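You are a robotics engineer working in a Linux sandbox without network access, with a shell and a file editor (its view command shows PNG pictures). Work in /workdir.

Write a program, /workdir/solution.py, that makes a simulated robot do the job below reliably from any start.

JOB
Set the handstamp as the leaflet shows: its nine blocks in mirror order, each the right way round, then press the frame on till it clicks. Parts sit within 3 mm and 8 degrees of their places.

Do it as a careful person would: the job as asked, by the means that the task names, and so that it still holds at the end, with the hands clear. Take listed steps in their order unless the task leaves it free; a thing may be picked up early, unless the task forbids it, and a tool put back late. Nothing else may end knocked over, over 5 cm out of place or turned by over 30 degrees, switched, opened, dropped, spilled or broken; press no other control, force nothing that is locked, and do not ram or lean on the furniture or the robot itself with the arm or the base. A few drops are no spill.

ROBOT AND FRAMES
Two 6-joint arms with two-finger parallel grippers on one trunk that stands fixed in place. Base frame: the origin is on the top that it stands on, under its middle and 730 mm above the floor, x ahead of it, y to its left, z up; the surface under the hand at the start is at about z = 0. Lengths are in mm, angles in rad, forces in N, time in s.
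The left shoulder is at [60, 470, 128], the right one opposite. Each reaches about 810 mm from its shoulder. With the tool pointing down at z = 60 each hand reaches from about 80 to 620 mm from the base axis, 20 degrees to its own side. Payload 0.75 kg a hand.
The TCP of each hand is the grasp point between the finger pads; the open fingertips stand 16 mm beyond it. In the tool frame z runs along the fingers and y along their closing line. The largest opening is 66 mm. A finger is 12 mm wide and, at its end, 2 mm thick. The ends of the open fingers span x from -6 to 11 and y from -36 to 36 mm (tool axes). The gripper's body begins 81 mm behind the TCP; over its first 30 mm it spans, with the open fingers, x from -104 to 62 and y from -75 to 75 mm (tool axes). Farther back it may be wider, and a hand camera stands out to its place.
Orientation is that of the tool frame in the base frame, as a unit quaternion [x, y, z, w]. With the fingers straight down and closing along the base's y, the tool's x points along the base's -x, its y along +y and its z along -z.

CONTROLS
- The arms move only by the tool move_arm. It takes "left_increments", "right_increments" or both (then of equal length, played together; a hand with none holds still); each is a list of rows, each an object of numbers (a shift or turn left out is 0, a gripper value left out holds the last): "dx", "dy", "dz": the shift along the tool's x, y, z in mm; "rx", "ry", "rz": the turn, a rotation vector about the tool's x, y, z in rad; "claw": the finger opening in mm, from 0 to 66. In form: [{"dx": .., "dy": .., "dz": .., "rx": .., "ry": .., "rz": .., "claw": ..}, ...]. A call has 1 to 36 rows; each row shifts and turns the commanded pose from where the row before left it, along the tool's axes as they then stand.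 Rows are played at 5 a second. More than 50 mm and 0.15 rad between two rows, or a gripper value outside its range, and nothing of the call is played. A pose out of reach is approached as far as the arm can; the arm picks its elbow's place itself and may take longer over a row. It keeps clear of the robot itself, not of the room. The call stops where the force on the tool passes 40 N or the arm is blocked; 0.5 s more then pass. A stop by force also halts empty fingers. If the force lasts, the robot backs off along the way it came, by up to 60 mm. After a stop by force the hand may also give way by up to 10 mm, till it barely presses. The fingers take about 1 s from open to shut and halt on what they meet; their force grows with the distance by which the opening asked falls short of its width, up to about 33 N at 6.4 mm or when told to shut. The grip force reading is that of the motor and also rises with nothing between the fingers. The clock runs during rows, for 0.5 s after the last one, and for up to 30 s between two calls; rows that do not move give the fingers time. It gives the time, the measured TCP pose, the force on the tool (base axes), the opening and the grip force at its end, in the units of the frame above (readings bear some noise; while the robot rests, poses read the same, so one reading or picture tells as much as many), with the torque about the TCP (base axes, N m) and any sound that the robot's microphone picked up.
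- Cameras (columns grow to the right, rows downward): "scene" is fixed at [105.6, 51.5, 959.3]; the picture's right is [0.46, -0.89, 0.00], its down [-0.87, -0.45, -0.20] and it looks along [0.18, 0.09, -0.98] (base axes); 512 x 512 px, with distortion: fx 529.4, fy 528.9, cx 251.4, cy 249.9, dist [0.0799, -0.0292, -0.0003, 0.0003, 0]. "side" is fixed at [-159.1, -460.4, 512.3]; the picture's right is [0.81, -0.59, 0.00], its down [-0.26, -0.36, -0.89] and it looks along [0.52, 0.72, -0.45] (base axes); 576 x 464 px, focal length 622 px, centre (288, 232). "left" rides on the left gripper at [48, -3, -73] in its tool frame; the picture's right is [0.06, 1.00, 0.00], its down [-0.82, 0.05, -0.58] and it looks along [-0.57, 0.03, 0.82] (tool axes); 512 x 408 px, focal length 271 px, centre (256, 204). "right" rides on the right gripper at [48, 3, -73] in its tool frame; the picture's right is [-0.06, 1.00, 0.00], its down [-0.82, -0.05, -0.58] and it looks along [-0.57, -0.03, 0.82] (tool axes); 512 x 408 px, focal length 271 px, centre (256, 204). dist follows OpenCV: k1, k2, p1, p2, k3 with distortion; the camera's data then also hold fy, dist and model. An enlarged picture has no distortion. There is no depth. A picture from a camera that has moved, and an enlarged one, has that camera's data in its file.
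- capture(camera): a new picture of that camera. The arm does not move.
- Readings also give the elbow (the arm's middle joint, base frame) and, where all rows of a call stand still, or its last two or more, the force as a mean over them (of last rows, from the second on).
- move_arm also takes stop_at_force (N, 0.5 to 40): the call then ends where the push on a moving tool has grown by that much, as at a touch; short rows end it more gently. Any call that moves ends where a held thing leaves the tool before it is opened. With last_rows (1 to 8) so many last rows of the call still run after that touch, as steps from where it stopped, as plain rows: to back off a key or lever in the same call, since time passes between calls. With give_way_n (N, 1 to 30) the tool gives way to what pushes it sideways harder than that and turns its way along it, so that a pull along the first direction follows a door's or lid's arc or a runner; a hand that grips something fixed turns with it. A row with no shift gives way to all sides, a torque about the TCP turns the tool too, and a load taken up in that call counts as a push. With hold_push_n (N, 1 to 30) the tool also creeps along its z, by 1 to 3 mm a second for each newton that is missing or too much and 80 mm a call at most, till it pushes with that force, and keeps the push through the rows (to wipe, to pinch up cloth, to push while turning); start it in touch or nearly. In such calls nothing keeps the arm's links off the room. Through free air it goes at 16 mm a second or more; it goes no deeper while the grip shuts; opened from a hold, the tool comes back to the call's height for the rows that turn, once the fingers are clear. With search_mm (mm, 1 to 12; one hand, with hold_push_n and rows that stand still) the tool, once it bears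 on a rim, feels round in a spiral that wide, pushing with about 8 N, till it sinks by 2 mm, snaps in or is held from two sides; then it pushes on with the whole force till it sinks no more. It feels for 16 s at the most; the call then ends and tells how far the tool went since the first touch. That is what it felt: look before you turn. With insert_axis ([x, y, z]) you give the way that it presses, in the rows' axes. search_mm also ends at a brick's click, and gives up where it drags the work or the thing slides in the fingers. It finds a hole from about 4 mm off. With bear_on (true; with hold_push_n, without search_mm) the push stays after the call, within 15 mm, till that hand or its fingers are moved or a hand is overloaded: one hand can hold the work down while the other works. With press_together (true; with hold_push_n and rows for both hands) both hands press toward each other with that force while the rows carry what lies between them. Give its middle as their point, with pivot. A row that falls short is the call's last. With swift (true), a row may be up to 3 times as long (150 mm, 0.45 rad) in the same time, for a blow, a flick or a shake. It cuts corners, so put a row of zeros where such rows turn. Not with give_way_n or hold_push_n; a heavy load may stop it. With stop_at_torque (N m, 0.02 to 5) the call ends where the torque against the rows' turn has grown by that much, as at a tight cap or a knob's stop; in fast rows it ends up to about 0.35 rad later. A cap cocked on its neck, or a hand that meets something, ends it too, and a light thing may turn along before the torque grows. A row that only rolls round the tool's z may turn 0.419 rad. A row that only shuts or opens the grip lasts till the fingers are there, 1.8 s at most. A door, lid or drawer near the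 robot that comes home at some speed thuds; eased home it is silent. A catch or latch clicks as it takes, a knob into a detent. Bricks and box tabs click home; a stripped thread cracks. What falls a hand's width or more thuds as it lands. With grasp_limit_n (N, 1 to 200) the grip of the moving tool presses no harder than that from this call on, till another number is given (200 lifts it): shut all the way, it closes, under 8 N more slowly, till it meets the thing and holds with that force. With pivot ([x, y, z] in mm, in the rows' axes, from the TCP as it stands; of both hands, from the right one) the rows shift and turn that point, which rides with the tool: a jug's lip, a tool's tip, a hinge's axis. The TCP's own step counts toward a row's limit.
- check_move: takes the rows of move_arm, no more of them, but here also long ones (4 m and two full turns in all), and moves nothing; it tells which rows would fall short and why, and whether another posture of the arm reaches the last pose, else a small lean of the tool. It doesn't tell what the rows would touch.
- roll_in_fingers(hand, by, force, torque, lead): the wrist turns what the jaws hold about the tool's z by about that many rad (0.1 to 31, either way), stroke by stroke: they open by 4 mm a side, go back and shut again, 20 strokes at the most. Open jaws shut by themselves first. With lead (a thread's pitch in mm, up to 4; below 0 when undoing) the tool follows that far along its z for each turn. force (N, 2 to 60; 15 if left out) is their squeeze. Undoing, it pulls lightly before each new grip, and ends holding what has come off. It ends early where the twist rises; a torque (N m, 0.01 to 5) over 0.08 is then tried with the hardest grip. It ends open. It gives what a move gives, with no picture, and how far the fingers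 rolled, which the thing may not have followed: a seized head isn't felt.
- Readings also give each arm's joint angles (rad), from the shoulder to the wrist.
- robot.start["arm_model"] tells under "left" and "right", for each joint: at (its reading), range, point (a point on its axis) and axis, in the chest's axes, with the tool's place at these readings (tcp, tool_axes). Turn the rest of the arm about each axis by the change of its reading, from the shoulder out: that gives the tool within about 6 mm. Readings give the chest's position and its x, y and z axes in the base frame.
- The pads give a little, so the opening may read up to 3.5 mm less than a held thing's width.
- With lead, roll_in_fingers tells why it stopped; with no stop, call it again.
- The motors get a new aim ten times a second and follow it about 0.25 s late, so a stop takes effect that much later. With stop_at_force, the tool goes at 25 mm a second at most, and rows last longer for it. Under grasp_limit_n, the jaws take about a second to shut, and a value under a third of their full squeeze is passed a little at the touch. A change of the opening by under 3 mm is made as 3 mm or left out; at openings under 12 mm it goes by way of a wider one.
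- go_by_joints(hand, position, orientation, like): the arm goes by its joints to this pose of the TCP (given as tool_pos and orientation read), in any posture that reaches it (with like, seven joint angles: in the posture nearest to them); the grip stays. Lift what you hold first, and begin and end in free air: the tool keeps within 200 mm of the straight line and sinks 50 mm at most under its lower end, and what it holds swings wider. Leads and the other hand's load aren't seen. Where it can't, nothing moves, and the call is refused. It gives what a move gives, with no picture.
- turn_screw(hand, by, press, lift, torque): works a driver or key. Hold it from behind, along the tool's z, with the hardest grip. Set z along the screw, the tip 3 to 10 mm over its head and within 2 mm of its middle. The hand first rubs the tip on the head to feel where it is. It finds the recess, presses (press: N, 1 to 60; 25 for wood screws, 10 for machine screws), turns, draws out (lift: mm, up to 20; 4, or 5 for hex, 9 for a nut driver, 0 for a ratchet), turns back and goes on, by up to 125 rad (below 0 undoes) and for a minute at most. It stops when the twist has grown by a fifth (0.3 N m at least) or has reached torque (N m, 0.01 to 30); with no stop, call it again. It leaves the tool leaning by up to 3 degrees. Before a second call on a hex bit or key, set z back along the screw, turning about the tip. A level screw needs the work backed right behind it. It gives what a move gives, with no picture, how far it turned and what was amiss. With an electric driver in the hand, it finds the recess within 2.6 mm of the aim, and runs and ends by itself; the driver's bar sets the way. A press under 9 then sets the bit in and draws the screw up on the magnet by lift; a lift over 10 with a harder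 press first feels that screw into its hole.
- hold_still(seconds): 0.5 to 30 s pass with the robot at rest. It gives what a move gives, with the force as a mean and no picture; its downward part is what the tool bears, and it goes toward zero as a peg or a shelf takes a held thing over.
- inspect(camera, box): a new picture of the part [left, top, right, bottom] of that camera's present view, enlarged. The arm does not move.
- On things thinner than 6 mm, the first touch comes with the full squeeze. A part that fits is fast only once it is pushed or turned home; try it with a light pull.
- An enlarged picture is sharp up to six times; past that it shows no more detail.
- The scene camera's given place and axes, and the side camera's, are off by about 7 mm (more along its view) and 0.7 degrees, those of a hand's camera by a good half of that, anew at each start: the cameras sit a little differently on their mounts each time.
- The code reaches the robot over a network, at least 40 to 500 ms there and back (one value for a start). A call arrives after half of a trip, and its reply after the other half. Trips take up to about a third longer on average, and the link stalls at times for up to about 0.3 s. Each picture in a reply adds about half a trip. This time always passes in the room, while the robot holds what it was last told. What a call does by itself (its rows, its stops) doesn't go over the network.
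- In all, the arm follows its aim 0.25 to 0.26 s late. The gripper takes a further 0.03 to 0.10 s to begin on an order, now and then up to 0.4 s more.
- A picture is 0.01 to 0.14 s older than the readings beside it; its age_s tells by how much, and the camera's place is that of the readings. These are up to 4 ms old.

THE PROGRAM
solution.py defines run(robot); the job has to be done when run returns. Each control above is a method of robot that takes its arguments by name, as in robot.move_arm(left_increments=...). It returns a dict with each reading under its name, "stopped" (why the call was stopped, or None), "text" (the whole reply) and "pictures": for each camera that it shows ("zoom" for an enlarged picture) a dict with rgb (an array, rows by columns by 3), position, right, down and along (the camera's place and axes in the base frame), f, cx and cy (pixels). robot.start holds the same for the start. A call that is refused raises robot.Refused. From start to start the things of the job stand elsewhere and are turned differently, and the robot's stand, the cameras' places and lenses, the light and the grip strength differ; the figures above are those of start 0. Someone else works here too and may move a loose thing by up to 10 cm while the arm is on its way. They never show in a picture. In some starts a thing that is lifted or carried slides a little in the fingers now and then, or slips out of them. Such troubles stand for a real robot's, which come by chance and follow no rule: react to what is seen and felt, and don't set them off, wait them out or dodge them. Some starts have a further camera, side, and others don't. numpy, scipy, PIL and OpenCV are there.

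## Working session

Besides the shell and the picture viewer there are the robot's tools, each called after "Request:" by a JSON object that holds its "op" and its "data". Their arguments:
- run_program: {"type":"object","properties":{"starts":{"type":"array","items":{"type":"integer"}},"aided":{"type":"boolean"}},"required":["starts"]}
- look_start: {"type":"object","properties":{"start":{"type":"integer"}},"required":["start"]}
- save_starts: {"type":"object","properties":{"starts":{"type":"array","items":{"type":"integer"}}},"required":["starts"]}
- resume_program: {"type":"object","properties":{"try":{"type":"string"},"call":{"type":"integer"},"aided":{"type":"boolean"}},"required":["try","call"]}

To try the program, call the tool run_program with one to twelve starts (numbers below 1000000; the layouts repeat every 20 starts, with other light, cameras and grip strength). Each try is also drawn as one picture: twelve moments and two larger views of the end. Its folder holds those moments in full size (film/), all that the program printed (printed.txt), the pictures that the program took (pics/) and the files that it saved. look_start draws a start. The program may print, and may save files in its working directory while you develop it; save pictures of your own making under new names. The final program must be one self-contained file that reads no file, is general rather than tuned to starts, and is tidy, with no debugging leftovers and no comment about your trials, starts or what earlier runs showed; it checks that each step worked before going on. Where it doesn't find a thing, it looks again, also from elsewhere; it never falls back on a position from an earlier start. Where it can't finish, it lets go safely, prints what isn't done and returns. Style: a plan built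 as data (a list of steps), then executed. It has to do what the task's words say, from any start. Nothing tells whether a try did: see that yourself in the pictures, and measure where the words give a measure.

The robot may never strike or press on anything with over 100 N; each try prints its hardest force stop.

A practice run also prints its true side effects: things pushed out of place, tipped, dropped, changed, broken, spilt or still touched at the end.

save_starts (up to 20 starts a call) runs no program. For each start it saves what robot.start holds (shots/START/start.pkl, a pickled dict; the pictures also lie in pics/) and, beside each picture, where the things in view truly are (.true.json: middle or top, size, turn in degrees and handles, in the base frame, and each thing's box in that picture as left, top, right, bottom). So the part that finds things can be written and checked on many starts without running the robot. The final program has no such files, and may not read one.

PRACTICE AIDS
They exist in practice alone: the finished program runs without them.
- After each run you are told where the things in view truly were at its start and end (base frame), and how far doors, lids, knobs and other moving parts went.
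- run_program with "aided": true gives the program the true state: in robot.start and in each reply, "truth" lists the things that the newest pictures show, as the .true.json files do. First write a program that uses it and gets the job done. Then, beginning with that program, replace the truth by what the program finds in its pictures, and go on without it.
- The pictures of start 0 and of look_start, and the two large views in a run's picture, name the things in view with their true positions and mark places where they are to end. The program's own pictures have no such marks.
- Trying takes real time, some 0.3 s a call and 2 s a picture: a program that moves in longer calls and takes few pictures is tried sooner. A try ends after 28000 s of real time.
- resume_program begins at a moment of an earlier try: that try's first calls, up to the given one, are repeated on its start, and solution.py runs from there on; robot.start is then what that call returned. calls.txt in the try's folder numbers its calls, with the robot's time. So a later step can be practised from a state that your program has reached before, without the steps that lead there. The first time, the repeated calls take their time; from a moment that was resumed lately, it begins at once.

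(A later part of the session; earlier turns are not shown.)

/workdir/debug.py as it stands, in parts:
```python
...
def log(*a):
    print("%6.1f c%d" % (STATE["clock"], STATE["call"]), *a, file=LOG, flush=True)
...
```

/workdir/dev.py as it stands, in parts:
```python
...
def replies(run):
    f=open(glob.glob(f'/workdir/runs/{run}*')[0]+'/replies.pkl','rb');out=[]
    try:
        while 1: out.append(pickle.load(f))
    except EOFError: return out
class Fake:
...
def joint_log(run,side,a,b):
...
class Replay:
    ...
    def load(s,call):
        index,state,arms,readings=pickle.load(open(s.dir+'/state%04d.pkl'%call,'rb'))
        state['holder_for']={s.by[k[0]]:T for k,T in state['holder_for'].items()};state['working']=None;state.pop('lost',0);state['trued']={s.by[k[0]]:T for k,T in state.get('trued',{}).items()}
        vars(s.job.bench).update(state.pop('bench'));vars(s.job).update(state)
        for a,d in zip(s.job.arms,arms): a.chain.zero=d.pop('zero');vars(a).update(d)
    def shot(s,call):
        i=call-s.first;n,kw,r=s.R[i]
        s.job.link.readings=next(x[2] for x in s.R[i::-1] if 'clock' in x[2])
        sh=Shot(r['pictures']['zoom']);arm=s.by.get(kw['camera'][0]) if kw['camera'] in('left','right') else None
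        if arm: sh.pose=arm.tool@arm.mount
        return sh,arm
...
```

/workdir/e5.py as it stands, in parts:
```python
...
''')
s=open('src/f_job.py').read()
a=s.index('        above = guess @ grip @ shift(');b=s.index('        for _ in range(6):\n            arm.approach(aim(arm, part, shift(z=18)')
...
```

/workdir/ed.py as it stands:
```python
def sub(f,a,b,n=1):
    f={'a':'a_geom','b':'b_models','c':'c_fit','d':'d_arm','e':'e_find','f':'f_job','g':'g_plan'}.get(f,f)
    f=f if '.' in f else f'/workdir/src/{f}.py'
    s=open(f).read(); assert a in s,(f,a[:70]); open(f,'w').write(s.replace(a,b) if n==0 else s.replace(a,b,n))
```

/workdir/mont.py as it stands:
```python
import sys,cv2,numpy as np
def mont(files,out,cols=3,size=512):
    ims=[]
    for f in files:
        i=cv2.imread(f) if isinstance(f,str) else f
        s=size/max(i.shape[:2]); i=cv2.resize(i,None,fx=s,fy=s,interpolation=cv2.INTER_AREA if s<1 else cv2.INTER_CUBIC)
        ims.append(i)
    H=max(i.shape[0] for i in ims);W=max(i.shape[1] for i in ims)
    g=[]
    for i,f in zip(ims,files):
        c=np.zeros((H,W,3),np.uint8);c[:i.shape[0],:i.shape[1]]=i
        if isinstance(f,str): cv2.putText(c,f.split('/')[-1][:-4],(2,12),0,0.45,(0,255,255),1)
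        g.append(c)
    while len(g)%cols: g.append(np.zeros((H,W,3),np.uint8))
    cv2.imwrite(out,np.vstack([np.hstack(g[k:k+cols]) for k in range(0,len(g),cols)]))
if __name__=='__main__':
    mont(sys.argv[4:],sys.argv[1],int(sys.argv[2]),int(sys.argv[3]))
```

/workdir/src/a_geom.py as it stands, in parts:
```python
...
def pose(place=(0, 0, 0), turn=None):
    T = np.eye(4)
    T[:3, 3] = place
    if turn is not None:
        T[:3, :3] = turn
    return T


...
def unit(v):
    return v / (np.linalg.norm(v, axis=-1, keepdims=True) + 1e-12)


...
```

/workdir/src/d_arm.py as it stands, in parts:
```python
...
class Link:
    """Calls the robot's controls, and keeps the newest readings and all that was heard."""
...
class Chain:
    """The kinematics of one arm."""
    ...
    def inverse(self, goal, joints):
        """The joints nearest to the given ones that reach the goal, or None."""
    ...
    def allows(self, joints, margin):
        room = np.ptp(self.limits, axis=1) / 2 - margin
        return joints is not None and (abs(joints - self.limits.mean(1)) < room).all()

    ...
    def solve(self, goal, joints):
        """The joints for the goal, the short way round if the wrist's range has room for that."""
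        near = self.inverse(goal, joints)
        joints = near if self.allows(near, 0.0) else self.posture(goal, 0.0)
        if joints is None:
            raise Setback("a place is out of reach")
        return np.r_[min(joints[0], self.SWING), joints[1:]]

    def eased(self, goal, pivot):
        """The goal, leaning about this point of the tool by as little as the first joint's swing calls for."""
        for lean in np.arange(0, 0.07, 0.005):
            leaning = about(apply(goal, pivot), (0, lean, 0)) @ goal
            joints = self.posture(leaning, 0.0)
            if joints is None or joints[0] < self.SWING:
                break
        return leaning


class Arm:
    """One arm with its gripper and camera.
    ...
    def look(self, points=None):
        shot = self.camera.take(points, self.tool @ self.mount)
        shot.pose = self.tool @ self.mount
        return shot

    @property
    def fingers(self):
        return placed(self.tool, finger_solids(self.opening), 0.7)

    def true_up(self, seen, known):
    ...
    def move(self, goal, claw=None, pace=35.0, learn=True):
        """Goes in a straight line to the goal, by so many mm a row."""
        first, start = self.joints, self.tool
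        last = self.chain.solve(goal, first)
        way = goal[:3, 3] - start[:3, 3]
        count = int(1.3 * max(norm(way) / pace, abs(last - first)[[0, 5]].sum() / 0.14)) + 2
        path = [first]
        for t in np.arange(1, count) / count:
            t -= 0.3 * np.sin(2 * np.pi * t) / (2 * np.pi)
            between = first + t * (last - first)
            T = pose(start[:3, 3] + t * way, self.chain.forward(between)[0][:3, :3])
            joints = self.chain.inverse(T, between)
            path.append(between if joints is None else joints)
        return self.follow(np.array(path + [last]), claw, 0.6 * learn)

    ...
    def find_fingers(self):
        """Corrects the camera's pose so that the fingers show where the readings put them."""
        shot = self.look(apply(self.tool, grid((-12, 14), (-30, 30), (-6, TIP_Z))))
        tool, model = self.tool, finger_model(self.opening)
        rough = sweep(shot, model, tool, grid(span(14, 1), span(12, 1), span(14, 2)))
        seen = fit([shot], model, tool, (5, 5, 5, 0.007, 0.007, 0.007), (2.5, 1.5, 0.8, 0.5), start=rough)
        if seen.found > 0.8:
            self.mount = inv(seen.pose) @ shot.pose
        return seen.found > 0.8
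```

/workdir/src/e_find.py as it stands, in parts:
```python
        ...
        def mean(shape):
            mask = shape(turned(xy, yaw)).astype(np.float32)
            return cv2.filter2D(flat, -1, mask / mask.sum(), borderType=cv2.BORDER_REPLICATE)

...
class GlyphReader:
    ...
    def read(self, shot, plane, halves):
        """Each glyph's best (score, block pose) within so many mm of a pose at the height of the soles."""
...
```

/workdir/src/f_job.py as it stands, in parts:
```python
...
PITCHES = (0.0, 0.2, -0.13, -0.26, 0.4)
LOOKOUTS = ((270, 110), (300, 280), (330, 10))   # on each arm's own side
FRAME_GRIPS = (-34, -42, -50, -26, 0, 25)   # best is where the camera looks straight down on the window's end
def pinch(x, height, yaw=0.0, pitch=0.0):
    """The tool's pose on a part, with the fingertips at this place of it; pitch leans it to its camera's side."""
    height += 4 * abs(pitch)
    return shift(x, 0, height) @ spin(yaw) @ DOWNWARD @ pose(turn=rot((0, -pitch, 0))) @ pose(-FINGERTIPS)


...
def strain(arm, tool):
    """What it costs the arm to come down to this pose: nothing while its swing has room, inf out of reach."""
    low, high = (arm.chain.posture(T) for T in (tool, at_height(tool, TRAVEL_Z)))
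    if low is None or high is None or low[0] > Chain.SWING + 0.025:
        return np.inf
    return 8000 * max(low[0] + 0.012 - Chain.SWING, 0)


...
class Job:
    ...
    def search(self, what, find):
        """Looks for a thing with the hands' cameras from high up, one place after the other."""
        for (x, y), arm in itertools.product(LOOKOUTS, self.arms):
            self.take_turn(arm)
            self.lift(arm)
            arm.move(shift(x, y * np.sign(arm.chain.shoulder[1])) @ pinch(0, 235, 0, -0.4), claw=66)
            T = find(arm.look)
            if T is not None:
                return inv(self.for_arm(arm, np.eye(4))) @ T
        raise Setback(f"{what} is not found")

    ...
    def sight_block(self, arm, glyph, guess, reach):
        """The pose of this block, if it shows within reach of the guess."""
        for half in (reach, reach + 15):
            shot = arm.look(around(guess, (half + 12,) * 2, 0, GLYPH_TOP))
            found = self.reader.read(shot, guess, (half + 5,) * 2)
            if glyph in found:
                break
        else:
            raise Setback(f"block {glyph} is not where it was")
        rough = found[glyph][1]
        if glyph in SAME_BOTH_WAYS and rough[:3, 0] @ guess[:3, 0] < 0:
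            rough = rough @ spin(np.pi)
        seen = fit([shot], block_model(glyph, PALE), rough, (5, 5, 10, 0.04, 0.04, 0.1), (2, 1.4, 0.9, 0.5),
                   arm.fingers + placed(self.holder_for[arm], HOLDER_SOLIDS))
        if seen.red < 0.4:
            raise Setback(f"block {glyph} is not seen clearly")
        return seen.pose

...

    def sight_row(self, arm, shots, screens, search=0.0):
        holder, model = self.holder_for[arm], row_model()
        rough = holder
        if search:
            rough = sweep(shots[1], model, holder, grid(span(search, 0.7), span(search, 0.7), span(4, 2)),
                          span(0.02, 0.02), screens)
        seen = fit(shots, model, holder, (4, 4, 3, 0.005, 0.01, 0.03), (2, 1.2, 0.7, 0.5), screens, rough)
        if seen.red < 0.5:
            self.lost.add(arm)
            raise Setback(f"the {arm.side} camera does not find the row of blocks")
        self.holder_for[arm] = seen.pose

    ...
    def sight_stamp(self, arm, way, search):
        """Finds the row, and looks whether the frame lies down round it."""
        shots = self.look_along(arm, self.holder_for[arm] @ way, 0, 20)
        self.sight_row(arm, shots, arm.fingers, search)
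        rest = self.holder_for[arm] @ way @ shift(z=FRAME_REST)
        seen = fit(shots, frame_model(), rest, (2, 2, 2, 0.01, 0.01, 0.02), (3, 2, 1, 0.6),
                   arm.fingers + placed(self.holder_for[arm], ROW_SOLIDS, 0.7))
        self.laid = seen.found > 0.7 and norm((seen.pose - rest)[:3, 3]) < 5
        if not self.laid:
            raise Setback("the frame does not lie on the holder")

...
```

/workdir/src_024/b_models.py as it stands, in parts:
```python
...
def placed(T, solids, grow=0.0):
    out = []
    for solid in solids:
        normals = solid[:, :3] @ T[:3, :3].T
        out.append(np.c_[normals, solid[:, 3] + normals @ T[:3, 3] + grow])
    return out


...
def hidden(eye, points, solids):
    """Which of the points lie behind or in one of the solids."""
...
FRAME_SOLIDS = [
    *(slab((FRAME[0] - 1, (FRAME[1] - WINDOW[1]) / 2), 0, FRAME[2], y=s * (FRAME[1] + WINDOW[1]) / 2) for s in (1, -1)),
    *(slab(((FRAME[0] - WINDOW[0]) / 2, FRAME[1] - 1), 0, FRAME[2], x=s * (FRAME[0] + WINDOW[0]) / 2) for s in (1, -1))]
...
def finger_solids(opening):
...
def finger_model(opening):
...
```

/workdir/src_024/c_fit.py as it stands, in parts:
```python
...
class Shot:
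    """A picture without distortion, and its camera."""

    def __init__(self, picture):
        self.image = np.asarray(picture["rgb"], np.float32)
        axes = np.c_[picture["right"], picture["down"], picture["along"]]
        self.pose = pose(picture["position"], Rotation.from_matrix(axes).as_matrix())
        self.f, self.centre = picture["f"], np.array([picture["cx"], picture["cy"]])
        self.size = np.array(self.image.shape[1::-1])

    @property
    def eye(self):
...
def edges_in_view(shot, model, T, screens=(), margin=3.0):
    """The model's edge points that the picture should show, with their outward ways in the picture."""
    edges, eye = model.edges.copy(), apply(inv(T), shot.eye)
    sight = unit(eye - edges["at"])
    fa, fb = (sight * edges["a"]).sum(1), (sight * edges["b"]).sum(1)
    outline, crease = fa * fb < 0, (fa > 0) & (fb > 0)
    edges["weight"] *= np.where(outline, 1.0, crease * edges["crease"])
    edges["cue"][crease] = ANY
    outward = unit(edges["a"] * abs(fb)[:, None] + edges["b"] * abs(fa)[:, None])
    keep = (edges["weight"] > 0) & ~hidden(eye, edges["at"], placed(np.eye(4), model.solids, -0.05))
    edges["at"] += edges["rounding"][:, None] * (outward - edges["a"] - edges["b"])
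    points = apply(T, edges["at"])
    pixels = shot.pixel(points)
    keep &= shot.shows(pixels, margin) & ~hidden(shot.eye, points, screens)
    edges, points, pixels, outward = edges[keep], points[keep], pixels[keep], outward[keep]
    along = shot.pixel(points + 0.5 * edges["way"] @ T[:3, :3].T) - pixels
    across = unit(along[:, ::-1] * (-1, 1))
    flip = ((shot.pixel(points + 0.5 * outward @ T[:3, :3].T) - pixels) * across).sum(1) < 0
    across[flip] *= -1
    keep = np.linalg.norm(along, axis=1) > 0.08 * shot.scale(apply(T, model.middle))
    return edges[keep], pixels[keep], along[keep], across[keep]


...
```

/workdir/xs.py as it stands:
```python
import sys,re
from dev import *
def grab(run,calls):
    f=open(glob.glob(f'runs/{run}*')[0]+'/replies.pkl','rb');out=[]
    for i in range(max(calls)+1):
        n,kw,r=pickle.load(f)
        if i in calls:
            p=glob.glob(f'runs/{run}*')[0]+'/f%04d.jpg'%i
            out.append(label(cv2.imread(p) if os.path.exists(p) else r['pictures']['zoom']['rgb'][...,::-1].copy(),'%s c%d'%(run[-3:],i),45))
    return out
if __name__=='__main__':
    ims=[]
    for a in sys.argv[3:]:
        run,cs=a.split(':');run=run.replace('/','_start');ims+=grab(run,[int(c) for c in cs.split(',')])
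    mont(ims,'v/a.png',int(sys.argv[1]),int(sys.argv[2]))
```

Request:
{"op": "run_program", "data": {"starts": [104,117,109,130]}}

```text
start 104: the program ran to its end; ended at 412 s after 292 calls; force stops 0; side effects: none; picture: runs/025_start104/film.png
truly, at the start (base frame, mm): letter m block middle [319.0, 187.0, 23.0], turned -174.0 degrees; letter i block middle [224.0, -130.0, 23.0], turned 134.0 degrees; letter n block middle [149.0, -149.0, 23.0], turned -159.0 degrees; letter t block middle [176.0, 189.0, 23.0], turned -123.0 degrees; figure four block middle [260.0, -202.0, 23.0], turned 62.0 degrees; figure seven block middle [150.0, 116.0, 23.0], turned -69.0 degrees; figure two block middle [267.0, 221.0, 23.0], turned 89.0 degrees; figure three block middle [210.0, 109.0, 23.0], turned -26.0 degrees; figure eight block middle [155.0, -215.0, 23.0], turned -87.0 degrees; retaining frame middle [302.0, 24.0, 15.0], turned -68.0 degrees; letter k block middle [220.0, -270.0, 23.0], turned -96.0 degrees; handstamp leaflet middle [514.0, -96.0, 133.0], turned -93.0 degrees; type board middle [230.0, -10.0, 27.0], turned -90.0 degrees; type holder middle [170.0, -10.0, 40.0], turned -90.0 degrees; figure six block middle [155.0, -270.0, 23.0], turned -83.0 degrees; letter a block middle [155.0, 250.0, 23.0], turned -76.0 degrees
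truly, at the end (base frame, mm): letter m block middle [170.0, -73.0, 65.0], turned -90.0 degrees; letter i block middle [170.0, -59.0, 64.0], turned 90.0 degrees; letter n block middle [149.0, -149.0, 23.0], turned -159.0 degrees; letter t block middle [176.0, 189.0, 23.0], turned -123.0 degrees; figure four block middle [260.0, -202.0, 23.0], turned 62.0 degrees; figure seven block middle [150.0, 116.0, 23.0], turned -69.0 degrees; figure two block middle [267.0, 221.0, 23.0], turned 89.0 degrees; figure three block middle [210.0, 109.0, 23.0], turned -26.0 degrees; figure eight block middle [155.0, -215.0, 23.0], turned -87.0 degrees; retaining frame middle [302.0, 24.0, 15.0], turned -68.0 degrees; type holder middle [170.0, -9.0, 40.0], turned -90.0 degrees; type board middle [230.0, -10.0, 27.0], turned -90.0 degrees; figure six block middle [155.0, -270.0, 23.0], turned -83.0 degrees; letter k block middle [220.0, -270.0, 23.0], turned -96.0 degrees; letter a block middle [155.0, 250.0, 23.0], turned -76.0 degrees; handstamp leaflet middle [514.0, -96.0, 133.0], turned -93.0 degrees
The stamp is set and its frame has clicked on.

start 117: the program ran to its end; ended at 478 s after 321 calls; force stops 0; side effects: none; picture: runs/025_start117/film.png
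truly, at the start (base frame, mm): letter m block middle [380.0, 139.0, 23.0], turned -75.0 degrees; letter i block middle [357.0, -176.0, 23.0], turned -141.0 degrees; letter n block middle [255.0, -210.0, 23.0], turned -102.0 degrees; letter t block middle [255.0, 145.0, 23.0], turned -99.0 degrees; figure four block middle [368.0, -276.0, 23.0], turned 146.0 degrees; figure seven block middle [254.0, 107.0, 23.0], turned 85.0 degrees; figure two block middle [294.0, 264.0, 23.0], turned 77.0 degrees; figure three block middle [342.0, 64.0, 23.0], turned 84.0 degrees; figure eight block middle [255.0, -265.0, 23.0], turned -87.0 degrees; retaining frame middle [416.0, 2.0, 15.0], turned 89.0 degrees; type holder middle [270.0, -60.0, 40.0], turned -90.0 degrees; letter a block middle [255.0, 200.0, 23.0], turned -76.0 degrees; type board middle [330.0, -60.0, 27.0], turned -90.0 degrees; letter k block middle [320.0, -320.0, 23.0], turned -96.0 degrees; figure six block middle [255.0, -320.0, 23.0], turned -83.0 degrees; handstamp leaflet middle [579.0, -59.0, 133.0], turned -90.0 degrees
truly, at the end (base frame, mm): letter m block middle [270.0, -124.0, 64.0], turned -90.0 degrees; letter i block middle [270.0, -108.0, 64.0], turned 90.0 degrees; letter n block middle [255.0, -210.0, 23.0], turned -102.0 degrees; letter t block middle [255.0, 145.0, 23.0], turned -99.0 degrees; figure four block middle [368.0, -276.0, 23.0], turned 146.0 degrees; figure seven block middle [254.0, 107.0, 23.0], turned 85.0 degrees; figure two block middle [294.0, 264.0, 23.0], turned 77.0 degrees; figure three block middle [342.0, 64.0, 23.0], turned 84.0 degrees; figure eight block middle [255.0, -265.0, 23.0], turned -87.0 degrees; retaining frame middle [416.0, 2.0, 15.0],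 turned 89.0 degrees; type holder middle [270.0, -59.0, 40.0], turned -90.0 degrees; type board middle [330.0, -60.0, 27.0], turned -90.0 degrees; figure six block middle [255.0, -320.0, 23.0], turned -83.0 degrees; letter k block middle [320.0, -320.0, 23.0], turned -96.0 degrees; handstamp leaflet middle [579.0, -59.0, 133.0], turned -90.0 degrees; letter a block middle [255.0, 200.0, 23.0], turned -76.0 degrees
The stamp is set and its frame has clicked on.

start 109: the program ran to its end; ended at 303 s after 258 calls; force stops 0; side effects: stamp m is still touched; picture: runs/025_start109/film.png
truly, at the start (base frame, mm): letter m block middle [325.0, 167.0, 23.0], turned -166.0 degrees; letter i block middle [338.0, -114.0, 23.0], turned 180.0 degrees; letter n block middle [205.0, -160.0, 23.0], turned -102.0 degrees; letter t block middle [205.0, 195.0, 23.0], turned -99.0 degrees; figure four block middle [323.0, -176.0, 23.0], turned 72.0 degrees; figure seven block middle [205.0, 140.0, 23.0], turned -84.0 degrees; figure two block middle [279.0, 313.0, 23.0], turned -38.0 degrees; figure three block middle [261.0, 119.0, 23.0], turned 108.0 degrees; figure eight block middle [227.0, -216.0, 23.0], turned -2.0 degrees; retaining frame middle [378.0, 15.0, 15.0], turned -77.0 degrees; handstamp leaflet middle [537.0, 65.0, 133.0], turned -92.0 degrees; type holder middle [220.0, -10.0, 40.0], turned -90.0 degrees; type board middle [280.0, -10.0, 27.0], turned -90.0 degrees; letter k block middle [270.0, -270.0, 23.0], turned -96.0 degrees; figure six block middle [205.0, -270.0, 23.0], turned -83.0 degrees; letter a block middle [205.0, 250.0, 23.0], turned -76.0 degrees
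truly, at the end (base frame, mm): letter m block middle [220.0, -74.0, 80.0], turned -90.0 degrees; letter i block middle [338.0, -114.0, 23.0], turned 180.0 degrees; letter n block middle [205.0, -160.0, 23.0], turned -102.0 degrees; letter t block middle [205.0, 195.0, 23.0], turned -99.0 degrees; figure four block middle [323.0, -176.0, 23.0], turned 72.0 degrees; figure seven block middle [205.0, 140.0, 23.0], turned -84.0 degrees; figure two block middle [279.0, 313.0, 23.0], turned -38.0 degrees; figure three block middle [261.0, 119.0, 23.0], turned 108.0 degrees; figure eight block middle [227.0, -216.0, 23.0], turned -2.0 degrees; retaining frame middle [378.0, 15.0, 15.0], turned -77.0 degrees; type holder middle [220.0, -10.0, 40.0], turned -90.0 degrees; type board middle [280.0, -10.0, 27.0], turned -90.0 degrees; figure six block middle [205.0, -270.0, 23.0], turned -83.0 degrees; letter k block middle [270.0, -270.0, 23.0], turned -96.0 degrees; letter a block middle [205.0, 250.0, 23.0], turned -76.0 degrees; handstamp leaflet middle [537.0, 65.0, 133.0], turned -92.0 degrees
fs: a place is out of reach
set block M: a place is out of reach
letting go: a place is out of reach
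find the holder and the parts: a place is out of reach
letting go: a place is out of reach
find the holder and the parts: a place is out of reach
letting go: a place is out of reach
Not done: find the holder and the parts; find the holder with each hand; fs; bs; set block M; set block I

start 130: the program ran to its end; ended at 245 s after 149 calls; force stops 0; side effects: none; picture: runs/025_start130/film.png
truly, at the start (base frame, mm): letter m block middle [330.0, 157.0, 23.0], turned 169.0 degrees; letter i block middle [266.0, -97.0, 23.0], turned -114.0 degrees; letter n block middle [205.0, -210.0, 23.0], turned -102.0 degrees; letter t block middle [222.0, 139.0, 23.0], turned 91.0 degrees; figure four block middle [307.0, -239.0, 23.0], turned 146.0 degrees; figure seven block middle [205.0, 90.0, 23.0], turned -84.0 degrees; figure two block middle [262.0, 255.0, 23.0], turned 35.0 degrees; figure three block middle [259.0, 102.0, 23.0], turned -132.0 degrees; figure eight block middle [204.0, -288.0, 23.0], turned -131.0 degrees; retaining frame middle [358.0, 3.0, 15.0], turned -114.0 degrees; type holder middle [220.0, -60.0, 40.0], turned -90.0 degrees; type board middle [280.0, -60.0, 27.0], turned -90.0 degrees; letter k block middle [270.0, -320.0, 23.0], turned -96.0 degrees; letter a block middle [205.0, 200.0, 23.0], turned -76.0 degrees; figure six block middle [205.0, -320.0, 23.0], turned -83.0 degrees; handstamp leaflet middle [567.0, -158.0, 133.0], turned -90.0 degrees
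truly, at the end (base frame, mm): letter m block middle [330.0, 157.0, 23.0], turned 169.0 degrees; letter i block middle [266.0, -97.0, 23.0], turned -114.0 degrees; letter n block middle [205.0, -210.0, 23.0], turned -102.0 degrees; letter t block middle [222.0, 139.0, 23.0], turned 91.0 degrees; figure four block middle [307.0, -239.0, 23.0], turned 146.0 degrees; figure seven block middle [205.0, 90.0, 23.0], turned -84.0 degrees; figure two block middle [262.0, 255.0, 23.0], turned 35.0 degrees; figure three block middle [259.0, 102.0, 23.0], turned -132.0 degrees; figure eight block middle [204.0, -288.0, 23.0], turned -131.0 degrees; retaining frame middle [358.0, 3.0, 15.0], turned -114.0 degrees; letter k block middle [270.0, -320.0, 23.0], turned -96.0 degrees; figure six block middle [205.0, -320.0, 23.0], turned -83.0 degrees; letter a block middle [205.0, 200.0, 23.0], turned -76.0 degrees; tasting tray middle [295.0, 785.0, 14.0], turned -90.0 degrees; handstamp leaflet middle [567.0, -158.0, 133.0], turned -90.0 degrees
fs: a place is out of reach
fs: a place is out of reach
Not done: fs; bs; set block M; set block I
```

```bash
cd /workdir && for s in 104 117 109 130; do echo == $s; grep -E "search|SCENE|SETBACK|true_up|sight_holder|KEY|STOP|Error" runs/025_start$s/log.txt | grep -v "> search" | cut -c1-190 | head -24; done
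```

```text
== 104
  12.7 c8 SCENE HOLDER [158.53  -9.6   60.    -0.    -0.   -91.18]
  19.6 c11   search the holder [179.31  -0.26  60.   -89.78] d_holder:1.00/0.00/284 d_holder:0.81/0.00/225
  38.1 c31   true_up seen [13.34  0.7  -5.87  0.04 -2.35  1.75] zero [ -0.   6.   9. -11.  22. -29.] 
  51.3 c41   true_up seen [ 2.6  -0.79 -0.76  5.41 -0.73 -0.  ] zero [  5.   5.   8. -92.  13. -17.] 
  51.3 c41   sight_holder r [  0.16 158.79  60.38   0.79  -0.05   0.23] 
  70.2 c48   true_up seen [ 5.78 -3.58 -0.46  0.01  1.34 -1.08] zero [  1.   0.  -0.  -5.  18. -16.] 
  79.0 c53   true_up seen [12.65 -3.06 -0.82  2.55 -0.95  0.15] zero [  4.   1.  -2. -37.  -6.  -8.] 
  79.0 c53   sight_holder l [  7.99 167.42  59.94   0.39  -0.03   0.2 ] 
 110.5 c70   search the frame [309.33  30.01  10.   -67.89] nd_frame:0.18/0.00/126 nd_frame:0.35/0.00/249 nd_frame:0.16/0.00/116 nd_frame:0.09/0.00/60 nd_frame:0.19/0.00/136 nd_frame:0.21/0.
 110.5 c70 SCENE N [ 134.89 -149.93   20.22]
 128.1 c93   search N [ 163.34 -134.51   10.     20.22] 
 128.1 c93 SCENE T [ 168.08  188.2  -124.78]
 141.6 c105   search T [ 184.46  199.94   10.   -124.78] 
 141.6 c105 SCENE 4 [ 245.1  -204.51   60.22]
 159.8 c128   search 4 [ 275.05 -186.58   10.     60.22] 
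 159.8 c128 SCENE 2 [259.97 218.55  90.22]
 173.0 c140   search 2 [276.34 230.79  10.    90.22] 
 173.0 c140 SCENE 3 [200.9  107.32 -29.78]
 177.7 c151   search 3 [218.27 119.07  10.   -24.78] 
 177.7 c151 SCENE 8 [ 139.64 -215.92  -89.78]
 195.7 c174   search 8 [ 170.09 -199.48   10.    -84.78] 
 209.0 c186   search block M [ 328.48  196.49   10.   -174.78] 
 351.6 c262   search block I [ 231.69 -118.38   10.    -44.78] 
== 117
  13.8 c8 SCENE HOLDER [267.4  -50.16  60.     0.     0.   -89.89]
  36.5 c18   search the holder [270.98 -53.41  60.   -90.82] d_holder:1.00/0.00/284 d_holder:0.69/0.00/148 d_holder:0.51/0.00/142 d_holder:0.73/0.00/128 d_holder:0.47/0.00/115 d_holder:0.82/
  59.7 c38   true_up seen [ 2.89 -3.23  2.46 -0.    1.22  0.08] zero [ -0.  -3.  -3.   8. -10.  -3.] 
  81.4 c53   true_up seen [ 7.38 -3.05  0.04 -0.16 -1.01 -0.05] zero [ 0. -2. -1.  5.  4. -1.] 
  81.4 c53   sight_holder r [ 56.34 268.79  60.07   0.01  -0.06  -0.82] 
 101.7 c60   true_up seen [14.91 -5.54  3.82  0.05 -2.24  2.44] zero [  1.  -3.  -5.  15. -26.  47.] 
 112.9 c65   true_up seen [ 4.42 -5.34 -1.32 -2.18 -0.02  0.07] zero [  1.  -2.  -3.  46. -17.  51.] 
 112.9 c65   sight_holder l [ 57.47 274.02  60.06  -0.26   0.03  -0.82] 
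 123.3 c70   search the frame [418.43   6.7   10.   -91.23] nd_frame:0.17/0.00/123 nd_frame:0.75/0.00/535
 123.3 c70 SCENE N [ 252.87 -200.17   79.18]
 144.6 c94   search N [ 257.51 -200.77   10.     74.18] 
 144.6 c94 SCENE T [ 251.97  155.88 -100.82]
 162.1 c106   search T [ 257.3   151.32   10.   -100.82] 
 162.1 c106 SCENE 4 [ 365.95 -265.29  144.18]
 215.9 c150   search 4 [ 374.52 -270.95   10.    144.18] 
 215.9 c150 SCENE 2 [290.69 275.84  79.18]
 262.9 c185   search 2 [293.57 274.82  10.    74.18] 
 262.9 c185 SCENE 3 [339.31  74.63  84.18]
 271.1 c196   search 3 [343.15  70.59  10.    84.18] 
 271.1 c196 SCENE 8 [ 253.09 -255.17  -85.82]
 296.1 c220   search 8 [ 256.22 -255.76   10.    -85.82] 
 313.6 c232   search block M [381.72 145.04  10.   -75.82] 
 412.1 c292   search block I [ 359.96 -169.74   10.     39.18] 
== 109
  12.1 c8 SCENE HOLDER [218.71 -15.18  60.    -0.    -0.   -90.37]
  18.6 c11   search the holder [213.34 -29.42  60.   -91.3 ] d_holder:1.00/0.00/283 d_holder:0.92/0.00/218
  34.8 c31   true_up seen [-17.1    5.91   4.05  -0.01   0.64   1.89] zero [ -0.  -3.  -7.   3.  -3. -33.] 
  43.5 c36   true_up seen [-13.13   4.3   -0.6   -2.23  -1.74   0.02] zero [ -1.  -1.  -7.  26.  28. -37.] 
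  43.5 c36   sight_holder r [ 10.17 226.27  60.28  -0.38  -0.37  -1.28] 
  61.4 c43   true_up seen [-13.58   0.85   2.64   0.    -1.94   0.14] zero [ -2.  -4.  -4.   8. -19.   1.] 
  69.7 c48   true_up seen [-19.27   0.27  -1.11  -0.97  -1.31   0.31] zero [ -4.  -4.  -1.  28. -32.   2.] 
  69.7 c48   sight_holder l [  6.45 216.86  59.84  -0.13  -0.39  -1.29] 
 115.0 c77 SETBACK search a place is out of reach nd_frame:0.59/0.00/420 nd_frame:0.69/0.00/496 nd_frame:0.28/0.00/202 nd_frame:0.29/0.00/208 nd_frame:0.27/0.00/192 nd_frame:0.34/0.00/243 nd
 116.7 c80 SCENE HOLDER [218.71 -15.18  60.    -0.    -0.   -90.37]
 122.8 c83   search the holder [209.67 -28.85  60.   -91.65] d_holder:1.00/0.00/283 d_holder:1.00/0.00/279
 138.8 c103   true_up seen [-16.2    8.4    4.06  -0.01   0.5    2.17] zero [ -1.  -3.  -7.   2.  -1. -38.] 
 147.8 c108   true_up seen [-13.48   7.78  -0.33  -4.69  -1.21  -0.01] zero [ -4.  -2.  -8.  63.  35. -50.] 
 147.8 c108   sight_holder r [ 11.33 234.79  60.62  -0.78  -0.27  -1.58] 
 165.7 c115   true_up seen [-13.26   4.71   2.47   0.01  -1.85   0.61] zero [ -2.  -4.  -3.   7. -18.   8.] 
 173.7 c120   true_up seen [-18.15   3.42  -0.75  -0.87  -1.47   0.21] zero [ -5.  -4.  -2.  26. -33.   7.] 
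 173.7 c120   sight_holder l [  6.5  215.72  59.86  -0.15  -0.4   -1.64] 
 181.4 c125   search the frame [363.03  -7.17  10.   -78.37] nd_frame:0.60/0.00/431 nd_frame:0.73/0.00/525
 181.4 c125 SCENE N [ 202.22 -165.69   78.35]
 196.1 c148   search N [ 199.2  -180.34   10.     73.35] 
 196.1 c148 SCENE T [ 204.54  192.39 -101.65]
 208.1 c160   search T [ 196.21  177.61   10.   -101.65] 
 208.1 c160 SCENE 4 [ 321.28 -182.63   73.35]
 223.6 c183   search 4 [ 315.09 -203.19   10.     68.35] 
== 130
  13.6 c8 SCENE HOLDER [225.17 -67.21  60.    -0.    -0.   -90.72]
  20.8 c11   search the holder [218.49 -60.13  60.   -91.14] d_holder:1.00/0.00/284 d_holder:1.00/0.00/219
  40.0 c31   true_up seen [ 6.58  7.34  0.78  0.13 -2.29  6.52] zero [   0.   -0.   -0.  -16.   33. -109.] 
  49.2 c36   true_up seen [-3.31  5.79 -0.79  3.99 -1.38  0.19] zero [  2.   0.  -0. -81.  29. -97.] 
  49.2 c36   sight_holder r [ 51.49 208.94  60.28   0.55  -0.22  -1.13] 
  68.2 c43   true_up seen [ 0.97  0.01  2.33  0.    0.03 -0.17] zero [ 0. -2. -3. -0.  5. -3.] 
  77.7 c48   true_up seen [ 2.06  1.12 -0.67  4.04 -0.77  0.12] zero [  3.  -2.  -3. -55. -25.  -6.] 
  77.7 c48   sight_holder l [ 57.99 204.92  60.14   0.59  -0.11  -1.19] 
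 126.9 c76 SETBACK search a place is out of reach nd_frame:0.56/0.00/391 nd_frame:0.23/0.00/161 nd_frame:0.36/0.00/210 nd_frame:0.52/0.00/366 nd_frame:0.41/0.00/246 nd_frame:0.35/0.00/251 nd
 128.6 c79 SCENE HOLDER [225.17 -67.22  60.    -0.    -0.   -90.72]
 135.2 c82   search the holder [209.78 -73.87  60.   -91.59] d_holder:1.00/0.00/284 d_holder:1.00/0.00/196
 154.7 c102   true_up seen [-7.94 13.86  0.31  0.15 -2.48  6.98] zero [  -0.    1.   -2.  -18.   34. -117.] 
 164.6 c107   true_up seen [-16.98  13.47  -0.46   4.45  -1.44   0.13] zero [   2.    2.   -4.  -90.   28. -102.] 
 164.6 c107   sight_holder r [ 52.26 205.97  60.41   0.54  -0.36  -1.58] 
 183.7 c114   true_up seen [-12.8    8.67   3.01   0.    -0.12   0.37] zero [-3. -3. -3. -1.  6.  3.] 
 192.6 c119   true_up seen [-11.14   7.51  -1.72   3.87  -0.74   0.04] zero [ -2.  -2.  -2. -55. -23.  -2.] 
 192.6 c119   sight_holder l [ 59.74 202.87  60.04   0.5   -0.23  -1.64] 
 243.1 c148 SETBACK search a place is out of reach nd_frame:0.56/0.00/390 nd_frame:0.24/0.00/169 nd_frame:0.20/0.00/120 nd_frame:0.22/0.00/157 nd_frame:0.34/0.00/241 nd_frame:0.34/0.00/243 n
```

```bash
cd /workdir && grep -n -B12 -A8 "SETBACK.*out of reach" runs/025_start109/log.txt | sed -n '/sight_pocket\|approach\|sink\|SETBACK\|let_go\|put_down\|free_spot\|gauge/p' | cut -c1-220 | tail -22; grep -E "c5[0-9] |c6[0-9] |c7[0-9] " runs/025_start130/log.txt | cut -c1-100 | head -3; ls runs/025_start130/f00[5-7]*; python3 xs.py 4 400 025/130:50,51,52,55,56,61,62,63
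```

```text
74: 303.1 c258 SETBACK seat_block a place is out of reach 
75- 303.1 c258 > let_go
76- 303.1 c258   free_spot l M [280.5   -0.88 -91.65] 
77- 303.1 c258 > put_down l
78: 303.1 c258 SETBACK put_down a place is out of reach 
79- 303.1 c258 > put_down l
80: 303.1 c258 SETBACK put_down a place is out of reach 
81: 303.1 c258 SETBACK let_go a place is out of reach 
83- 303.1 c258 > let_go
84- 303.1 c258   free_spot l M [280.5   -0.88 -91.65] 
85- 303.1 c258 > put_down l
86: 303.1 c258 SETBACK put_down a place is out of reach 
87- 303.1 c258 > put_down l
88: 303.1 c258 SETBACK put_down a place is out of reach 
89: 303.1 c258 SETBACK let_go a place is out of reach 
91- 303.1 c258 > let_go
92- 303.1 c258   free_spot l M [280.5   -0.88 -91.65] 
93- 303.1 c258 > put_down l
94: 303.1 c258 SETBACK put_down a place is out of reach 
95- 303.1 c258 > put_down l
96: 303.1 c258 SETBACK put_down a place is out of reach 
97: 303.1 c258 SETBACK let_go a place is out of reach 
 126.9 c76 SETBACK search a place is out of reach nd_frame:0.56/0.00/391 nd_frame:0.23/0.00/161 nd_f
 126.9 c76 > let_go
 128.6 c77 > prepare
runs/025_start130/f0051.jpg
runs/025_start130/f0052.jpg
runs/025_start130/f0053.jpg
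runs/025_start130/f0054.jpg
runs/025_start130/f0058.jpg
runs/025_start130/f0059.jpg
runs/025_start130/f0060.jpg
runs/025_start130/f0061.jpg
runs/025_start130/f0065.jpg
runs/025_start130/f0066.jpg
runs/025_start130/f0067.jpg
runs/025_start130/f0068.jpg
runs/025_start130/f0072.jpg
runs/025_start130/f0073.jpg
runs/025_start130/f0074.jpg
runs/025_start130/f0075.jpg
runs/025_start130/f0079.jpgTraceback (most recent call last):
  File "/workdir/xs.py", line 14, in <module>
    run,cs=a.split(':');run=run.replace('/','_start');ims+=grab(run,[int(c) for c in cs.split(',')])
                                                           ~~~~^^^^^^^^^^^^^^^^^^^^^^^^^^^^^^^^^^^^^
  File "/workdir/xs.py", line 9, in grab
    out.append(label(cv2.imread(p) if os.path.exists(p) else r['pictures']['zoom']['rgb'][...,::-1].copy(),'%s c%d'%(run[-3:],i),45))
                                                             ~~~~~~~~~~~~~^^^^^^^^
KeyError: 'zoom'
```

View /workdir/v/a.png

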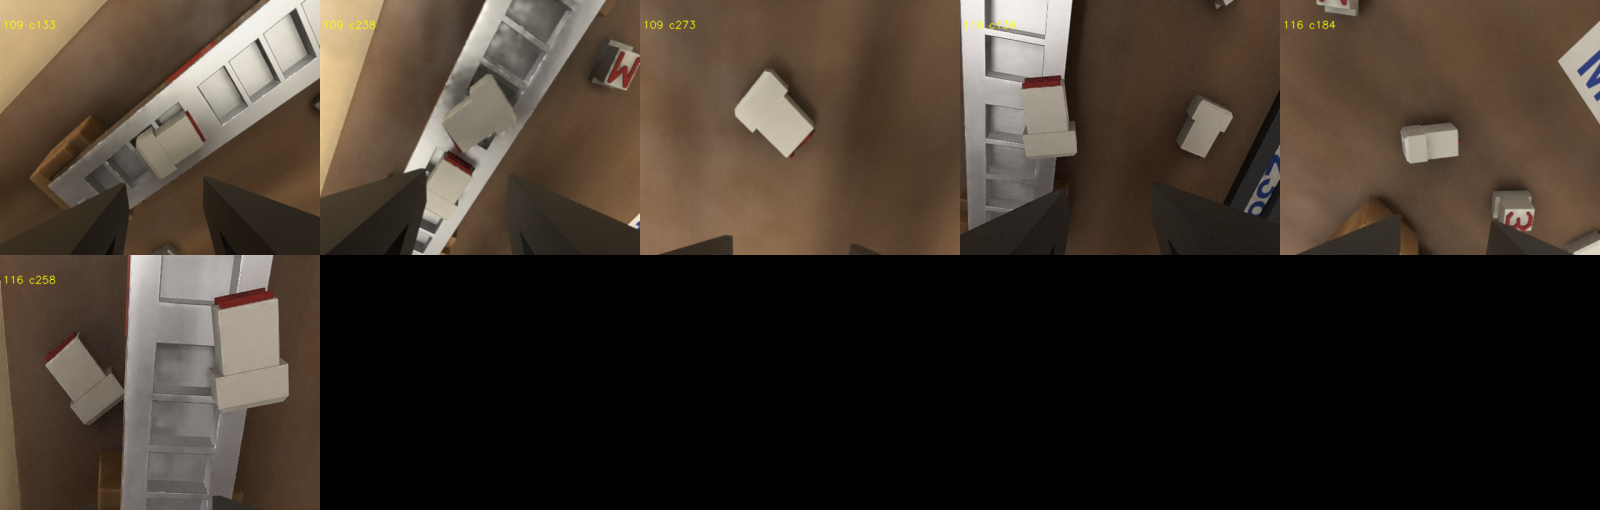

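```bash
cd /workdir && sed -n 56,75p runs/025_start109/log.txt | cut -c1-200; python3 -c "
from dev import *
joint_log('025_start109','left',248,258)
R=replies('025_start109');arm=Arm(Link(Fake(R[0][2])),'left');print(arm.given.limits, arm.given.zero)
"; python3 xs.py 4 400 025/130:51,52,58,59,65,66,72,73
```

```text
 239.2 c206 > search 8
 254.7 c229   search 8 [ 217.57 -236.9    10.     -6.65] 
 254.7 c229 > set_block M
 254.7 c229 > search block M
 266.7 c241   search block M [ 315.34  145.67   10.   -166.65] 
 266.7 c241   plan_block M left [12.  0.  0.] True clear 30.0 
 266.7 c241 > pick l M 22.8 20
 276.3 c243   sight_block l M 25 d [ 2.82 -3.62  2.   -0.34] tip [ -2.79   4.3  102.62  -0.64   0.28   0.34] ht_block:0.70/0.63/140
 279.1 c245   sight_block l M 10 d [-0.62  0.01 -0.83 -0.18] tip [ 0.44  0.23 42.91  0.23  0.5   0.19] ht_block:0.93/0.98/186
 283.1 c247   approach miss [-0.93  0.37 -2.39 -0.08  0.29  0.27] 
 283.1 c248   sight_block l M 8 d [-0.15  0.17 -0.43  0.08] tip [ 0.8  -0.67 28.02  0.04 -0.26  0.19] ht_block:0.95/1.00/191
 286.1 c249   sink 18.4 [316.44 169.9   38.73] F [1.6, -0.9, 1.4] 
 288.0 c250   grip 0 20 (13.8, 18.4) 
 290.4 c252   gauge l held [-0.03 -0.05 11.3   0.01  0.09  0.11] measure:0.87/0.98/118
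 290.4 c252 > seat_block l M
 299.0 c255   sight_pocket l 6 off [-2.44 -2.37 45.44  0.63  0.08  0.11] H [ 70.83 216.24  60.36  -0.61  -0.12  -1.66] t_pocket:0.98/0.98/79 t_pocket:0.86/0.00/242
 303.1 c257   approach 20 miss [ -0.17   0.3  -12.07   1.27   0.49   0.09] 
 303.1 c258 SETBACK sight_pocket block M has moved in the fingers t_pocket:0.83/0.83/67
 303.1 c258 SETBACK seat_block a place is out of reach 
 303.1 c258 > let_go
249 286.1 11 q [  849.    289.5  1837.2    46.6   991.7 -2063.4] c-q [ 1.6 -7.1  5.6 -5.5 -7.   0.1] [319.9 162.8  40.8]
250 288.0 4 q [  852.1   290.4  1840.2    40.1   985.7 -2057.7] c-q [-1.4 -8.   2.5  1.  -1.  -5.6] [319.8 162.7  39.6]
251 290.4 9 q [  853.2   257.4  1803.4    41.1  1062.9 -2055.1] c-q [ -1.1 -37.  -12.2  -1.3   3.3  -1.1] [319.1 162.1  62.3]
253 293.4 11 q [  853.2   171.2  1666.     40.7  1292.2 -2047.2] c-q [  0.1 -33.8 -15.9  -0.6   5.2  -3.8] [318.2 162.1 135. ]
254 299.0 25 q [1288.1  871.6  498.4   24.5 1734.3 -296.6] c-q [  0.2   5.7 -43.6   5.   17.   -0.2] [214.2 -78.3 135.9]
256 301.1 6 q [1273.4  908.2  456.2   29.6 1752.5 -309.3] c-q [ -1.2  -7.9 -16.6  -1.4   2.7  -3.8] [222.  -78.5 127.6]
257 303.1 7 q [1280.4  895.4  579.6   37.6 1655.  -303. ] c-q [  0.3 -59.1  14.6  -0.3 -12.2  -2.2] [216.7 -80.7  98.3]
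[[-3.05  3.05]
 [-1.82  1.22]
 [ 0.03  3.11]
 [-3.05  3.05]
 [-1.83  2.2 ]
 [-3.05  3.05]] [0.92 0.39 0.98 0.   1.79 0.92]
```

View /workdir/v/a.png

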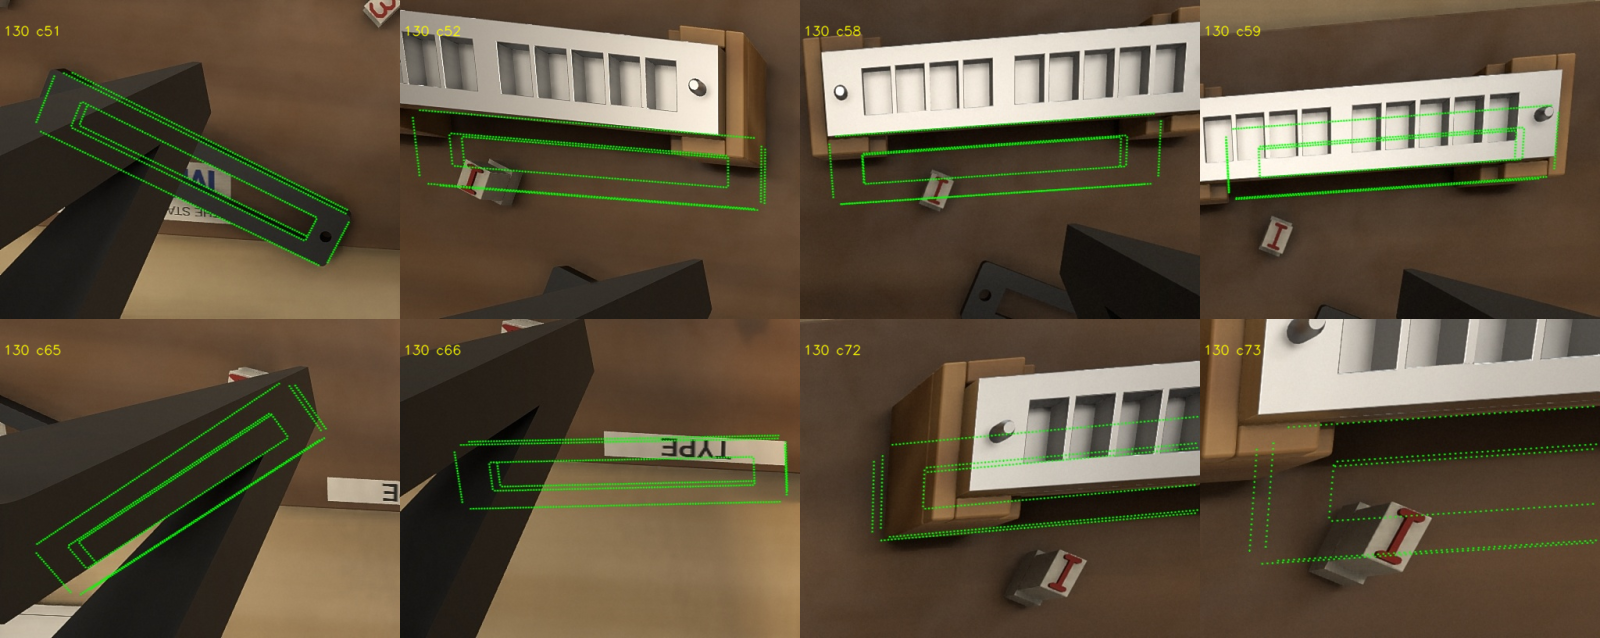

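```bash
cd /workdir && cat > t_el.py <<'EOF'
from dev import *
import re
rows=[]
for d in sorted(glob.glob('runs/02[24]_*')):
    f=open(d+'/replies.pkl','rb');Q={};i=0
    try:
        while 1:
            n,kw,r=pickle.load(f)
            if n=='move_arm':
                s='left' if 'left_increments' in kw else 'right';Q[i]=r[s+'_joint angles']
            i+=1
    except EOFError: pass
    for l in open(d+'/log.txt'):
        m=re.search(r'c(\d+) +approach (\d* ?)miss \[(.*)\]',l)
        if m and int(m.group(1)) in Q: rows.append([Q[int(m.group(1))][3],*map(float,m.group(3).split()[:3])])
a=np.array(rows);np.save('el.npy',a)
for lo,hi in zip([0,.6,.7,.8,.9,1,1.2,1.5,1.8,2.1],[.6,.7,.8,.9,1,1.2,1.5,1.8,2.1,3]):
    b=a[(a[:,0]>=lo)&(a[:,0]<hi)]
    if len(b): print(lo,hi,len(b),'xy rms %.2f'%np.sqrt((b[:,1:3]**2).sum(1).mean()),'z rms %.2f min %.1f max %.1f'%(np.sqrt((b[:,3]**2).mean()),b[:,3].min(),b[:,3].max()))
EOF
python3 t_el.py
```

```text
0 0.6 1 xy rms 1.00 z rms 8.46 min -8.5 max -8.5
0.6 0.7 11 xy rms 0.89 z rms 2.82 min -5.5 max -0.9
0.7 0.8 24 xy rms 0.86 z rms 3.78 min -9.5 max 3.7
0.8 0.9 59 xy rms 0.85 z rms 2.08 min -5.6 max 3.8
0.9 1 45 xy rms 1.03 z rms 1.28 min -2.6 max 2.3
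1 1.2 155 xy rms 0.89 z rms 1.33 min -4.6 max 2.7
1.2 1.5 233 xy rms 0.88 z rms 1.13 min -4.2 max 3.5
1.5 1.8 235 xy rms 0.88 z rms 0.92 min -3.0 max 3.3
1.8 2.1 95 xy rms 0.86 z rms 0.78 min -2.5 max 1.8
2.1 3 59 xy rms 0.98 z rms 0.67 min -1.3 max 1.9
```

```bash
cd /workdir && cat > e8.py <<'EOF'
from ed import sub
import re
sub('c','''    """A picture without distortion, and its camera."""''','''    """A picture without distortion, its camera, and the solids that are known to block its view."""''')
sub('c','''        self.size = np.array(self.image.shape[1::-1])
''','''        self.size = np.array(self.image.shape[1::-1])
        self.screens = []
''')
sub('c','~hidden(shot.eye, points, screens)','~hidden(shot.eye, points, [*shot.screens, *screens])')
sub('d','''        shot.pose = self.tool @ self.mount
        return shot

    @property
    def fingers(self):
        return placed(self.tool, finger_solids(self.opening), 0.7)
''','''        shot.pose, shot.screens = self.tool @ self.mount, placed(self.tool, finger_solids(self.opening), 0.7)
        return shot
''')
sub('d','''        tool, model = self.tool, finger_model(self.opening)
''','''        tool, model, shot.screens = self.tool, finger_model(self.opening), []
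''')
s=open('src/f_job.py').read()
s=s.replace('arm.fingers + ','')
s=s.replace('self.sight_row(arm, shots, arm.fingers, search)','self.sight_row(arm, shots, search)')
s=s.replace('self.sight_row(arm, shots, placed(seen.pose, FRAME_SOLIDS, 0.3), search)','self.sight_row(arm, shots, search, placed(seen.pose, FRAME_SOLIDS, 0.3))')
s=s.replace('def sight_row(self, arm, shots, screens, search=0.0):','def sight_row(self, arm, shots, search, screens=()):')
s=re.sub(r',\s+arm\.fingers(?=[,)])','',s)
open('src/f_job.py','w').write(s)
sub('f','LOOKOUTS = ((270, 110), (300, 280), (330, 10))','LOOKOUTS = ((290, 90), (180, 160), (290, 260))')
sub('f','pinch(0, 235, 0, -0.4), claw=66)','pinch(0, 225), claw=0)')
sub('f','''    """What it costs the arm to come down to this pose: nothing while its swing has room, inf out of reach."""''',
 '''    """What it costs the arm to come down to this pose: nothing while swing and elbow have room, inf out of reach."""''')
sub('f','''    return 8000 * max(low[0] + 0.012 - Chain.SWING, 0)''','''    return 8000 * max(low[0] + 0.012 - Chain.SWING, 0) + 1200 * max(0.9 - low[2], 0)''')
sub('d','''near if self.allows(near, 0.0) else''','''near if self.allows(near, -0.01) else''')
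sub('d','''    def eased(self''','''    def drawn_in(self, goal, joints):
        """The goal, drawn toward the shoulder by as little as it takes to keep the elbow bent."""
        for inward in np.arange(0, 41, 5):
            nearer = pose(inward * unit(self.shoulder - goal[:3, 3])) @ goal
            bent = self.inverse(nearer, joints)
            if bent is not None and bent[2] > 0.3:
                return nearer
        return goal

    def eased(self''')
sub('d','''        first, start = self.joints, self.tool
''','''        first, start = self.joints, self.tool
        goal = self.chain.drawn_in(goal, first)
''')
EOF
python3 e8.py; grep -n "fingers" src/f_job.py | grep -v '"' ; cat t_plan.py; grep -n "fingers" dev.py t_plan.py hooks.py debug.py | cut -c1-120
```

```text
75:        self.blocked = []       # grips to which the fingers did not get down
503:                if arm.find_fingers():
from dev import *
import time
def truth(s):
    T=json.load(open(glob.glob(f'shots/{s}/**/*scene*.true.json',recursive=True)[0]))
    T=T if isinstance(T,list) else T.get('things',T)
    return {t['name']:t for t in T} if isinstance(T,list) else T
def job_for(s):
    start=pickle.load(open(f'shots/{s}/start.pkl','rb'));job=Job(Fake(start));T=truth(s)
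    P=lambda t,z:shift(*t['centre'][:2],z)@spin(np.radians(t['yaw']))
    b=job.bench;b.holder=P(T['type holder'],60);b.frame=P(T['retaining frame'],10) if 'retaining frame' in T else None
    b.blocks={NAMES[k]:P(t,10) for k,t in T.items() if k in NAMES}
    job.holder_for={a:b.holder for a in job.arms};return job
def desc(grip):
    p=np.degrees(np.arctan2(-inv(grip)[0,2],-inv(grip)[2,2]))
    return ('^' if apply(grip,FINGERTIPS)[2]>15 else '')+('x' if abs(grip[1,1])<.5 else '')+('%+.0f'%p if abs(p)>1 else '')
if __name__=='__main__':
  for s in map(int,sys.argv[1:]) if sys.argv[1:] else range(20):
    job=job_for(s);out=[];t0=time.time()
    for g in TEXT:
        if g not in job.bench.blocks: out.append(g+'?');continue
        txt=g
        for k in range(4):
            arm,grip,direct=job.plan_block(g);c=job.clearance(g,job.bench.blocks[g]@grip,width_in(grip)+8)
            txt+=arm.side[0]+desc(grip)+('(%.1f)'%c if c<3 else '')
            if direct: break
            job.bench.blocks[g]=job.free_spot(arm,g,grip)
        del job.bench.blocks[g];out.append(txt)
    arm,grip,frame,way=job.plan_frame()
    print(s,*out,'| F',arm.side[0],desc(grip),round(apply(grip,FINGERTIPS)[0]),round(p6(frame)[5]),round(p6(job.bench.holder@way)[5]),'%.0f'%job.clearance('frame',frame@grip,48),'t%.0f'%(time.time()-t0),flush=True)
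hooks.py:3:wrap_method(Arm, "find_fingers", lambda s, r: (bool(r), p6(s.mount)[:3]))
```

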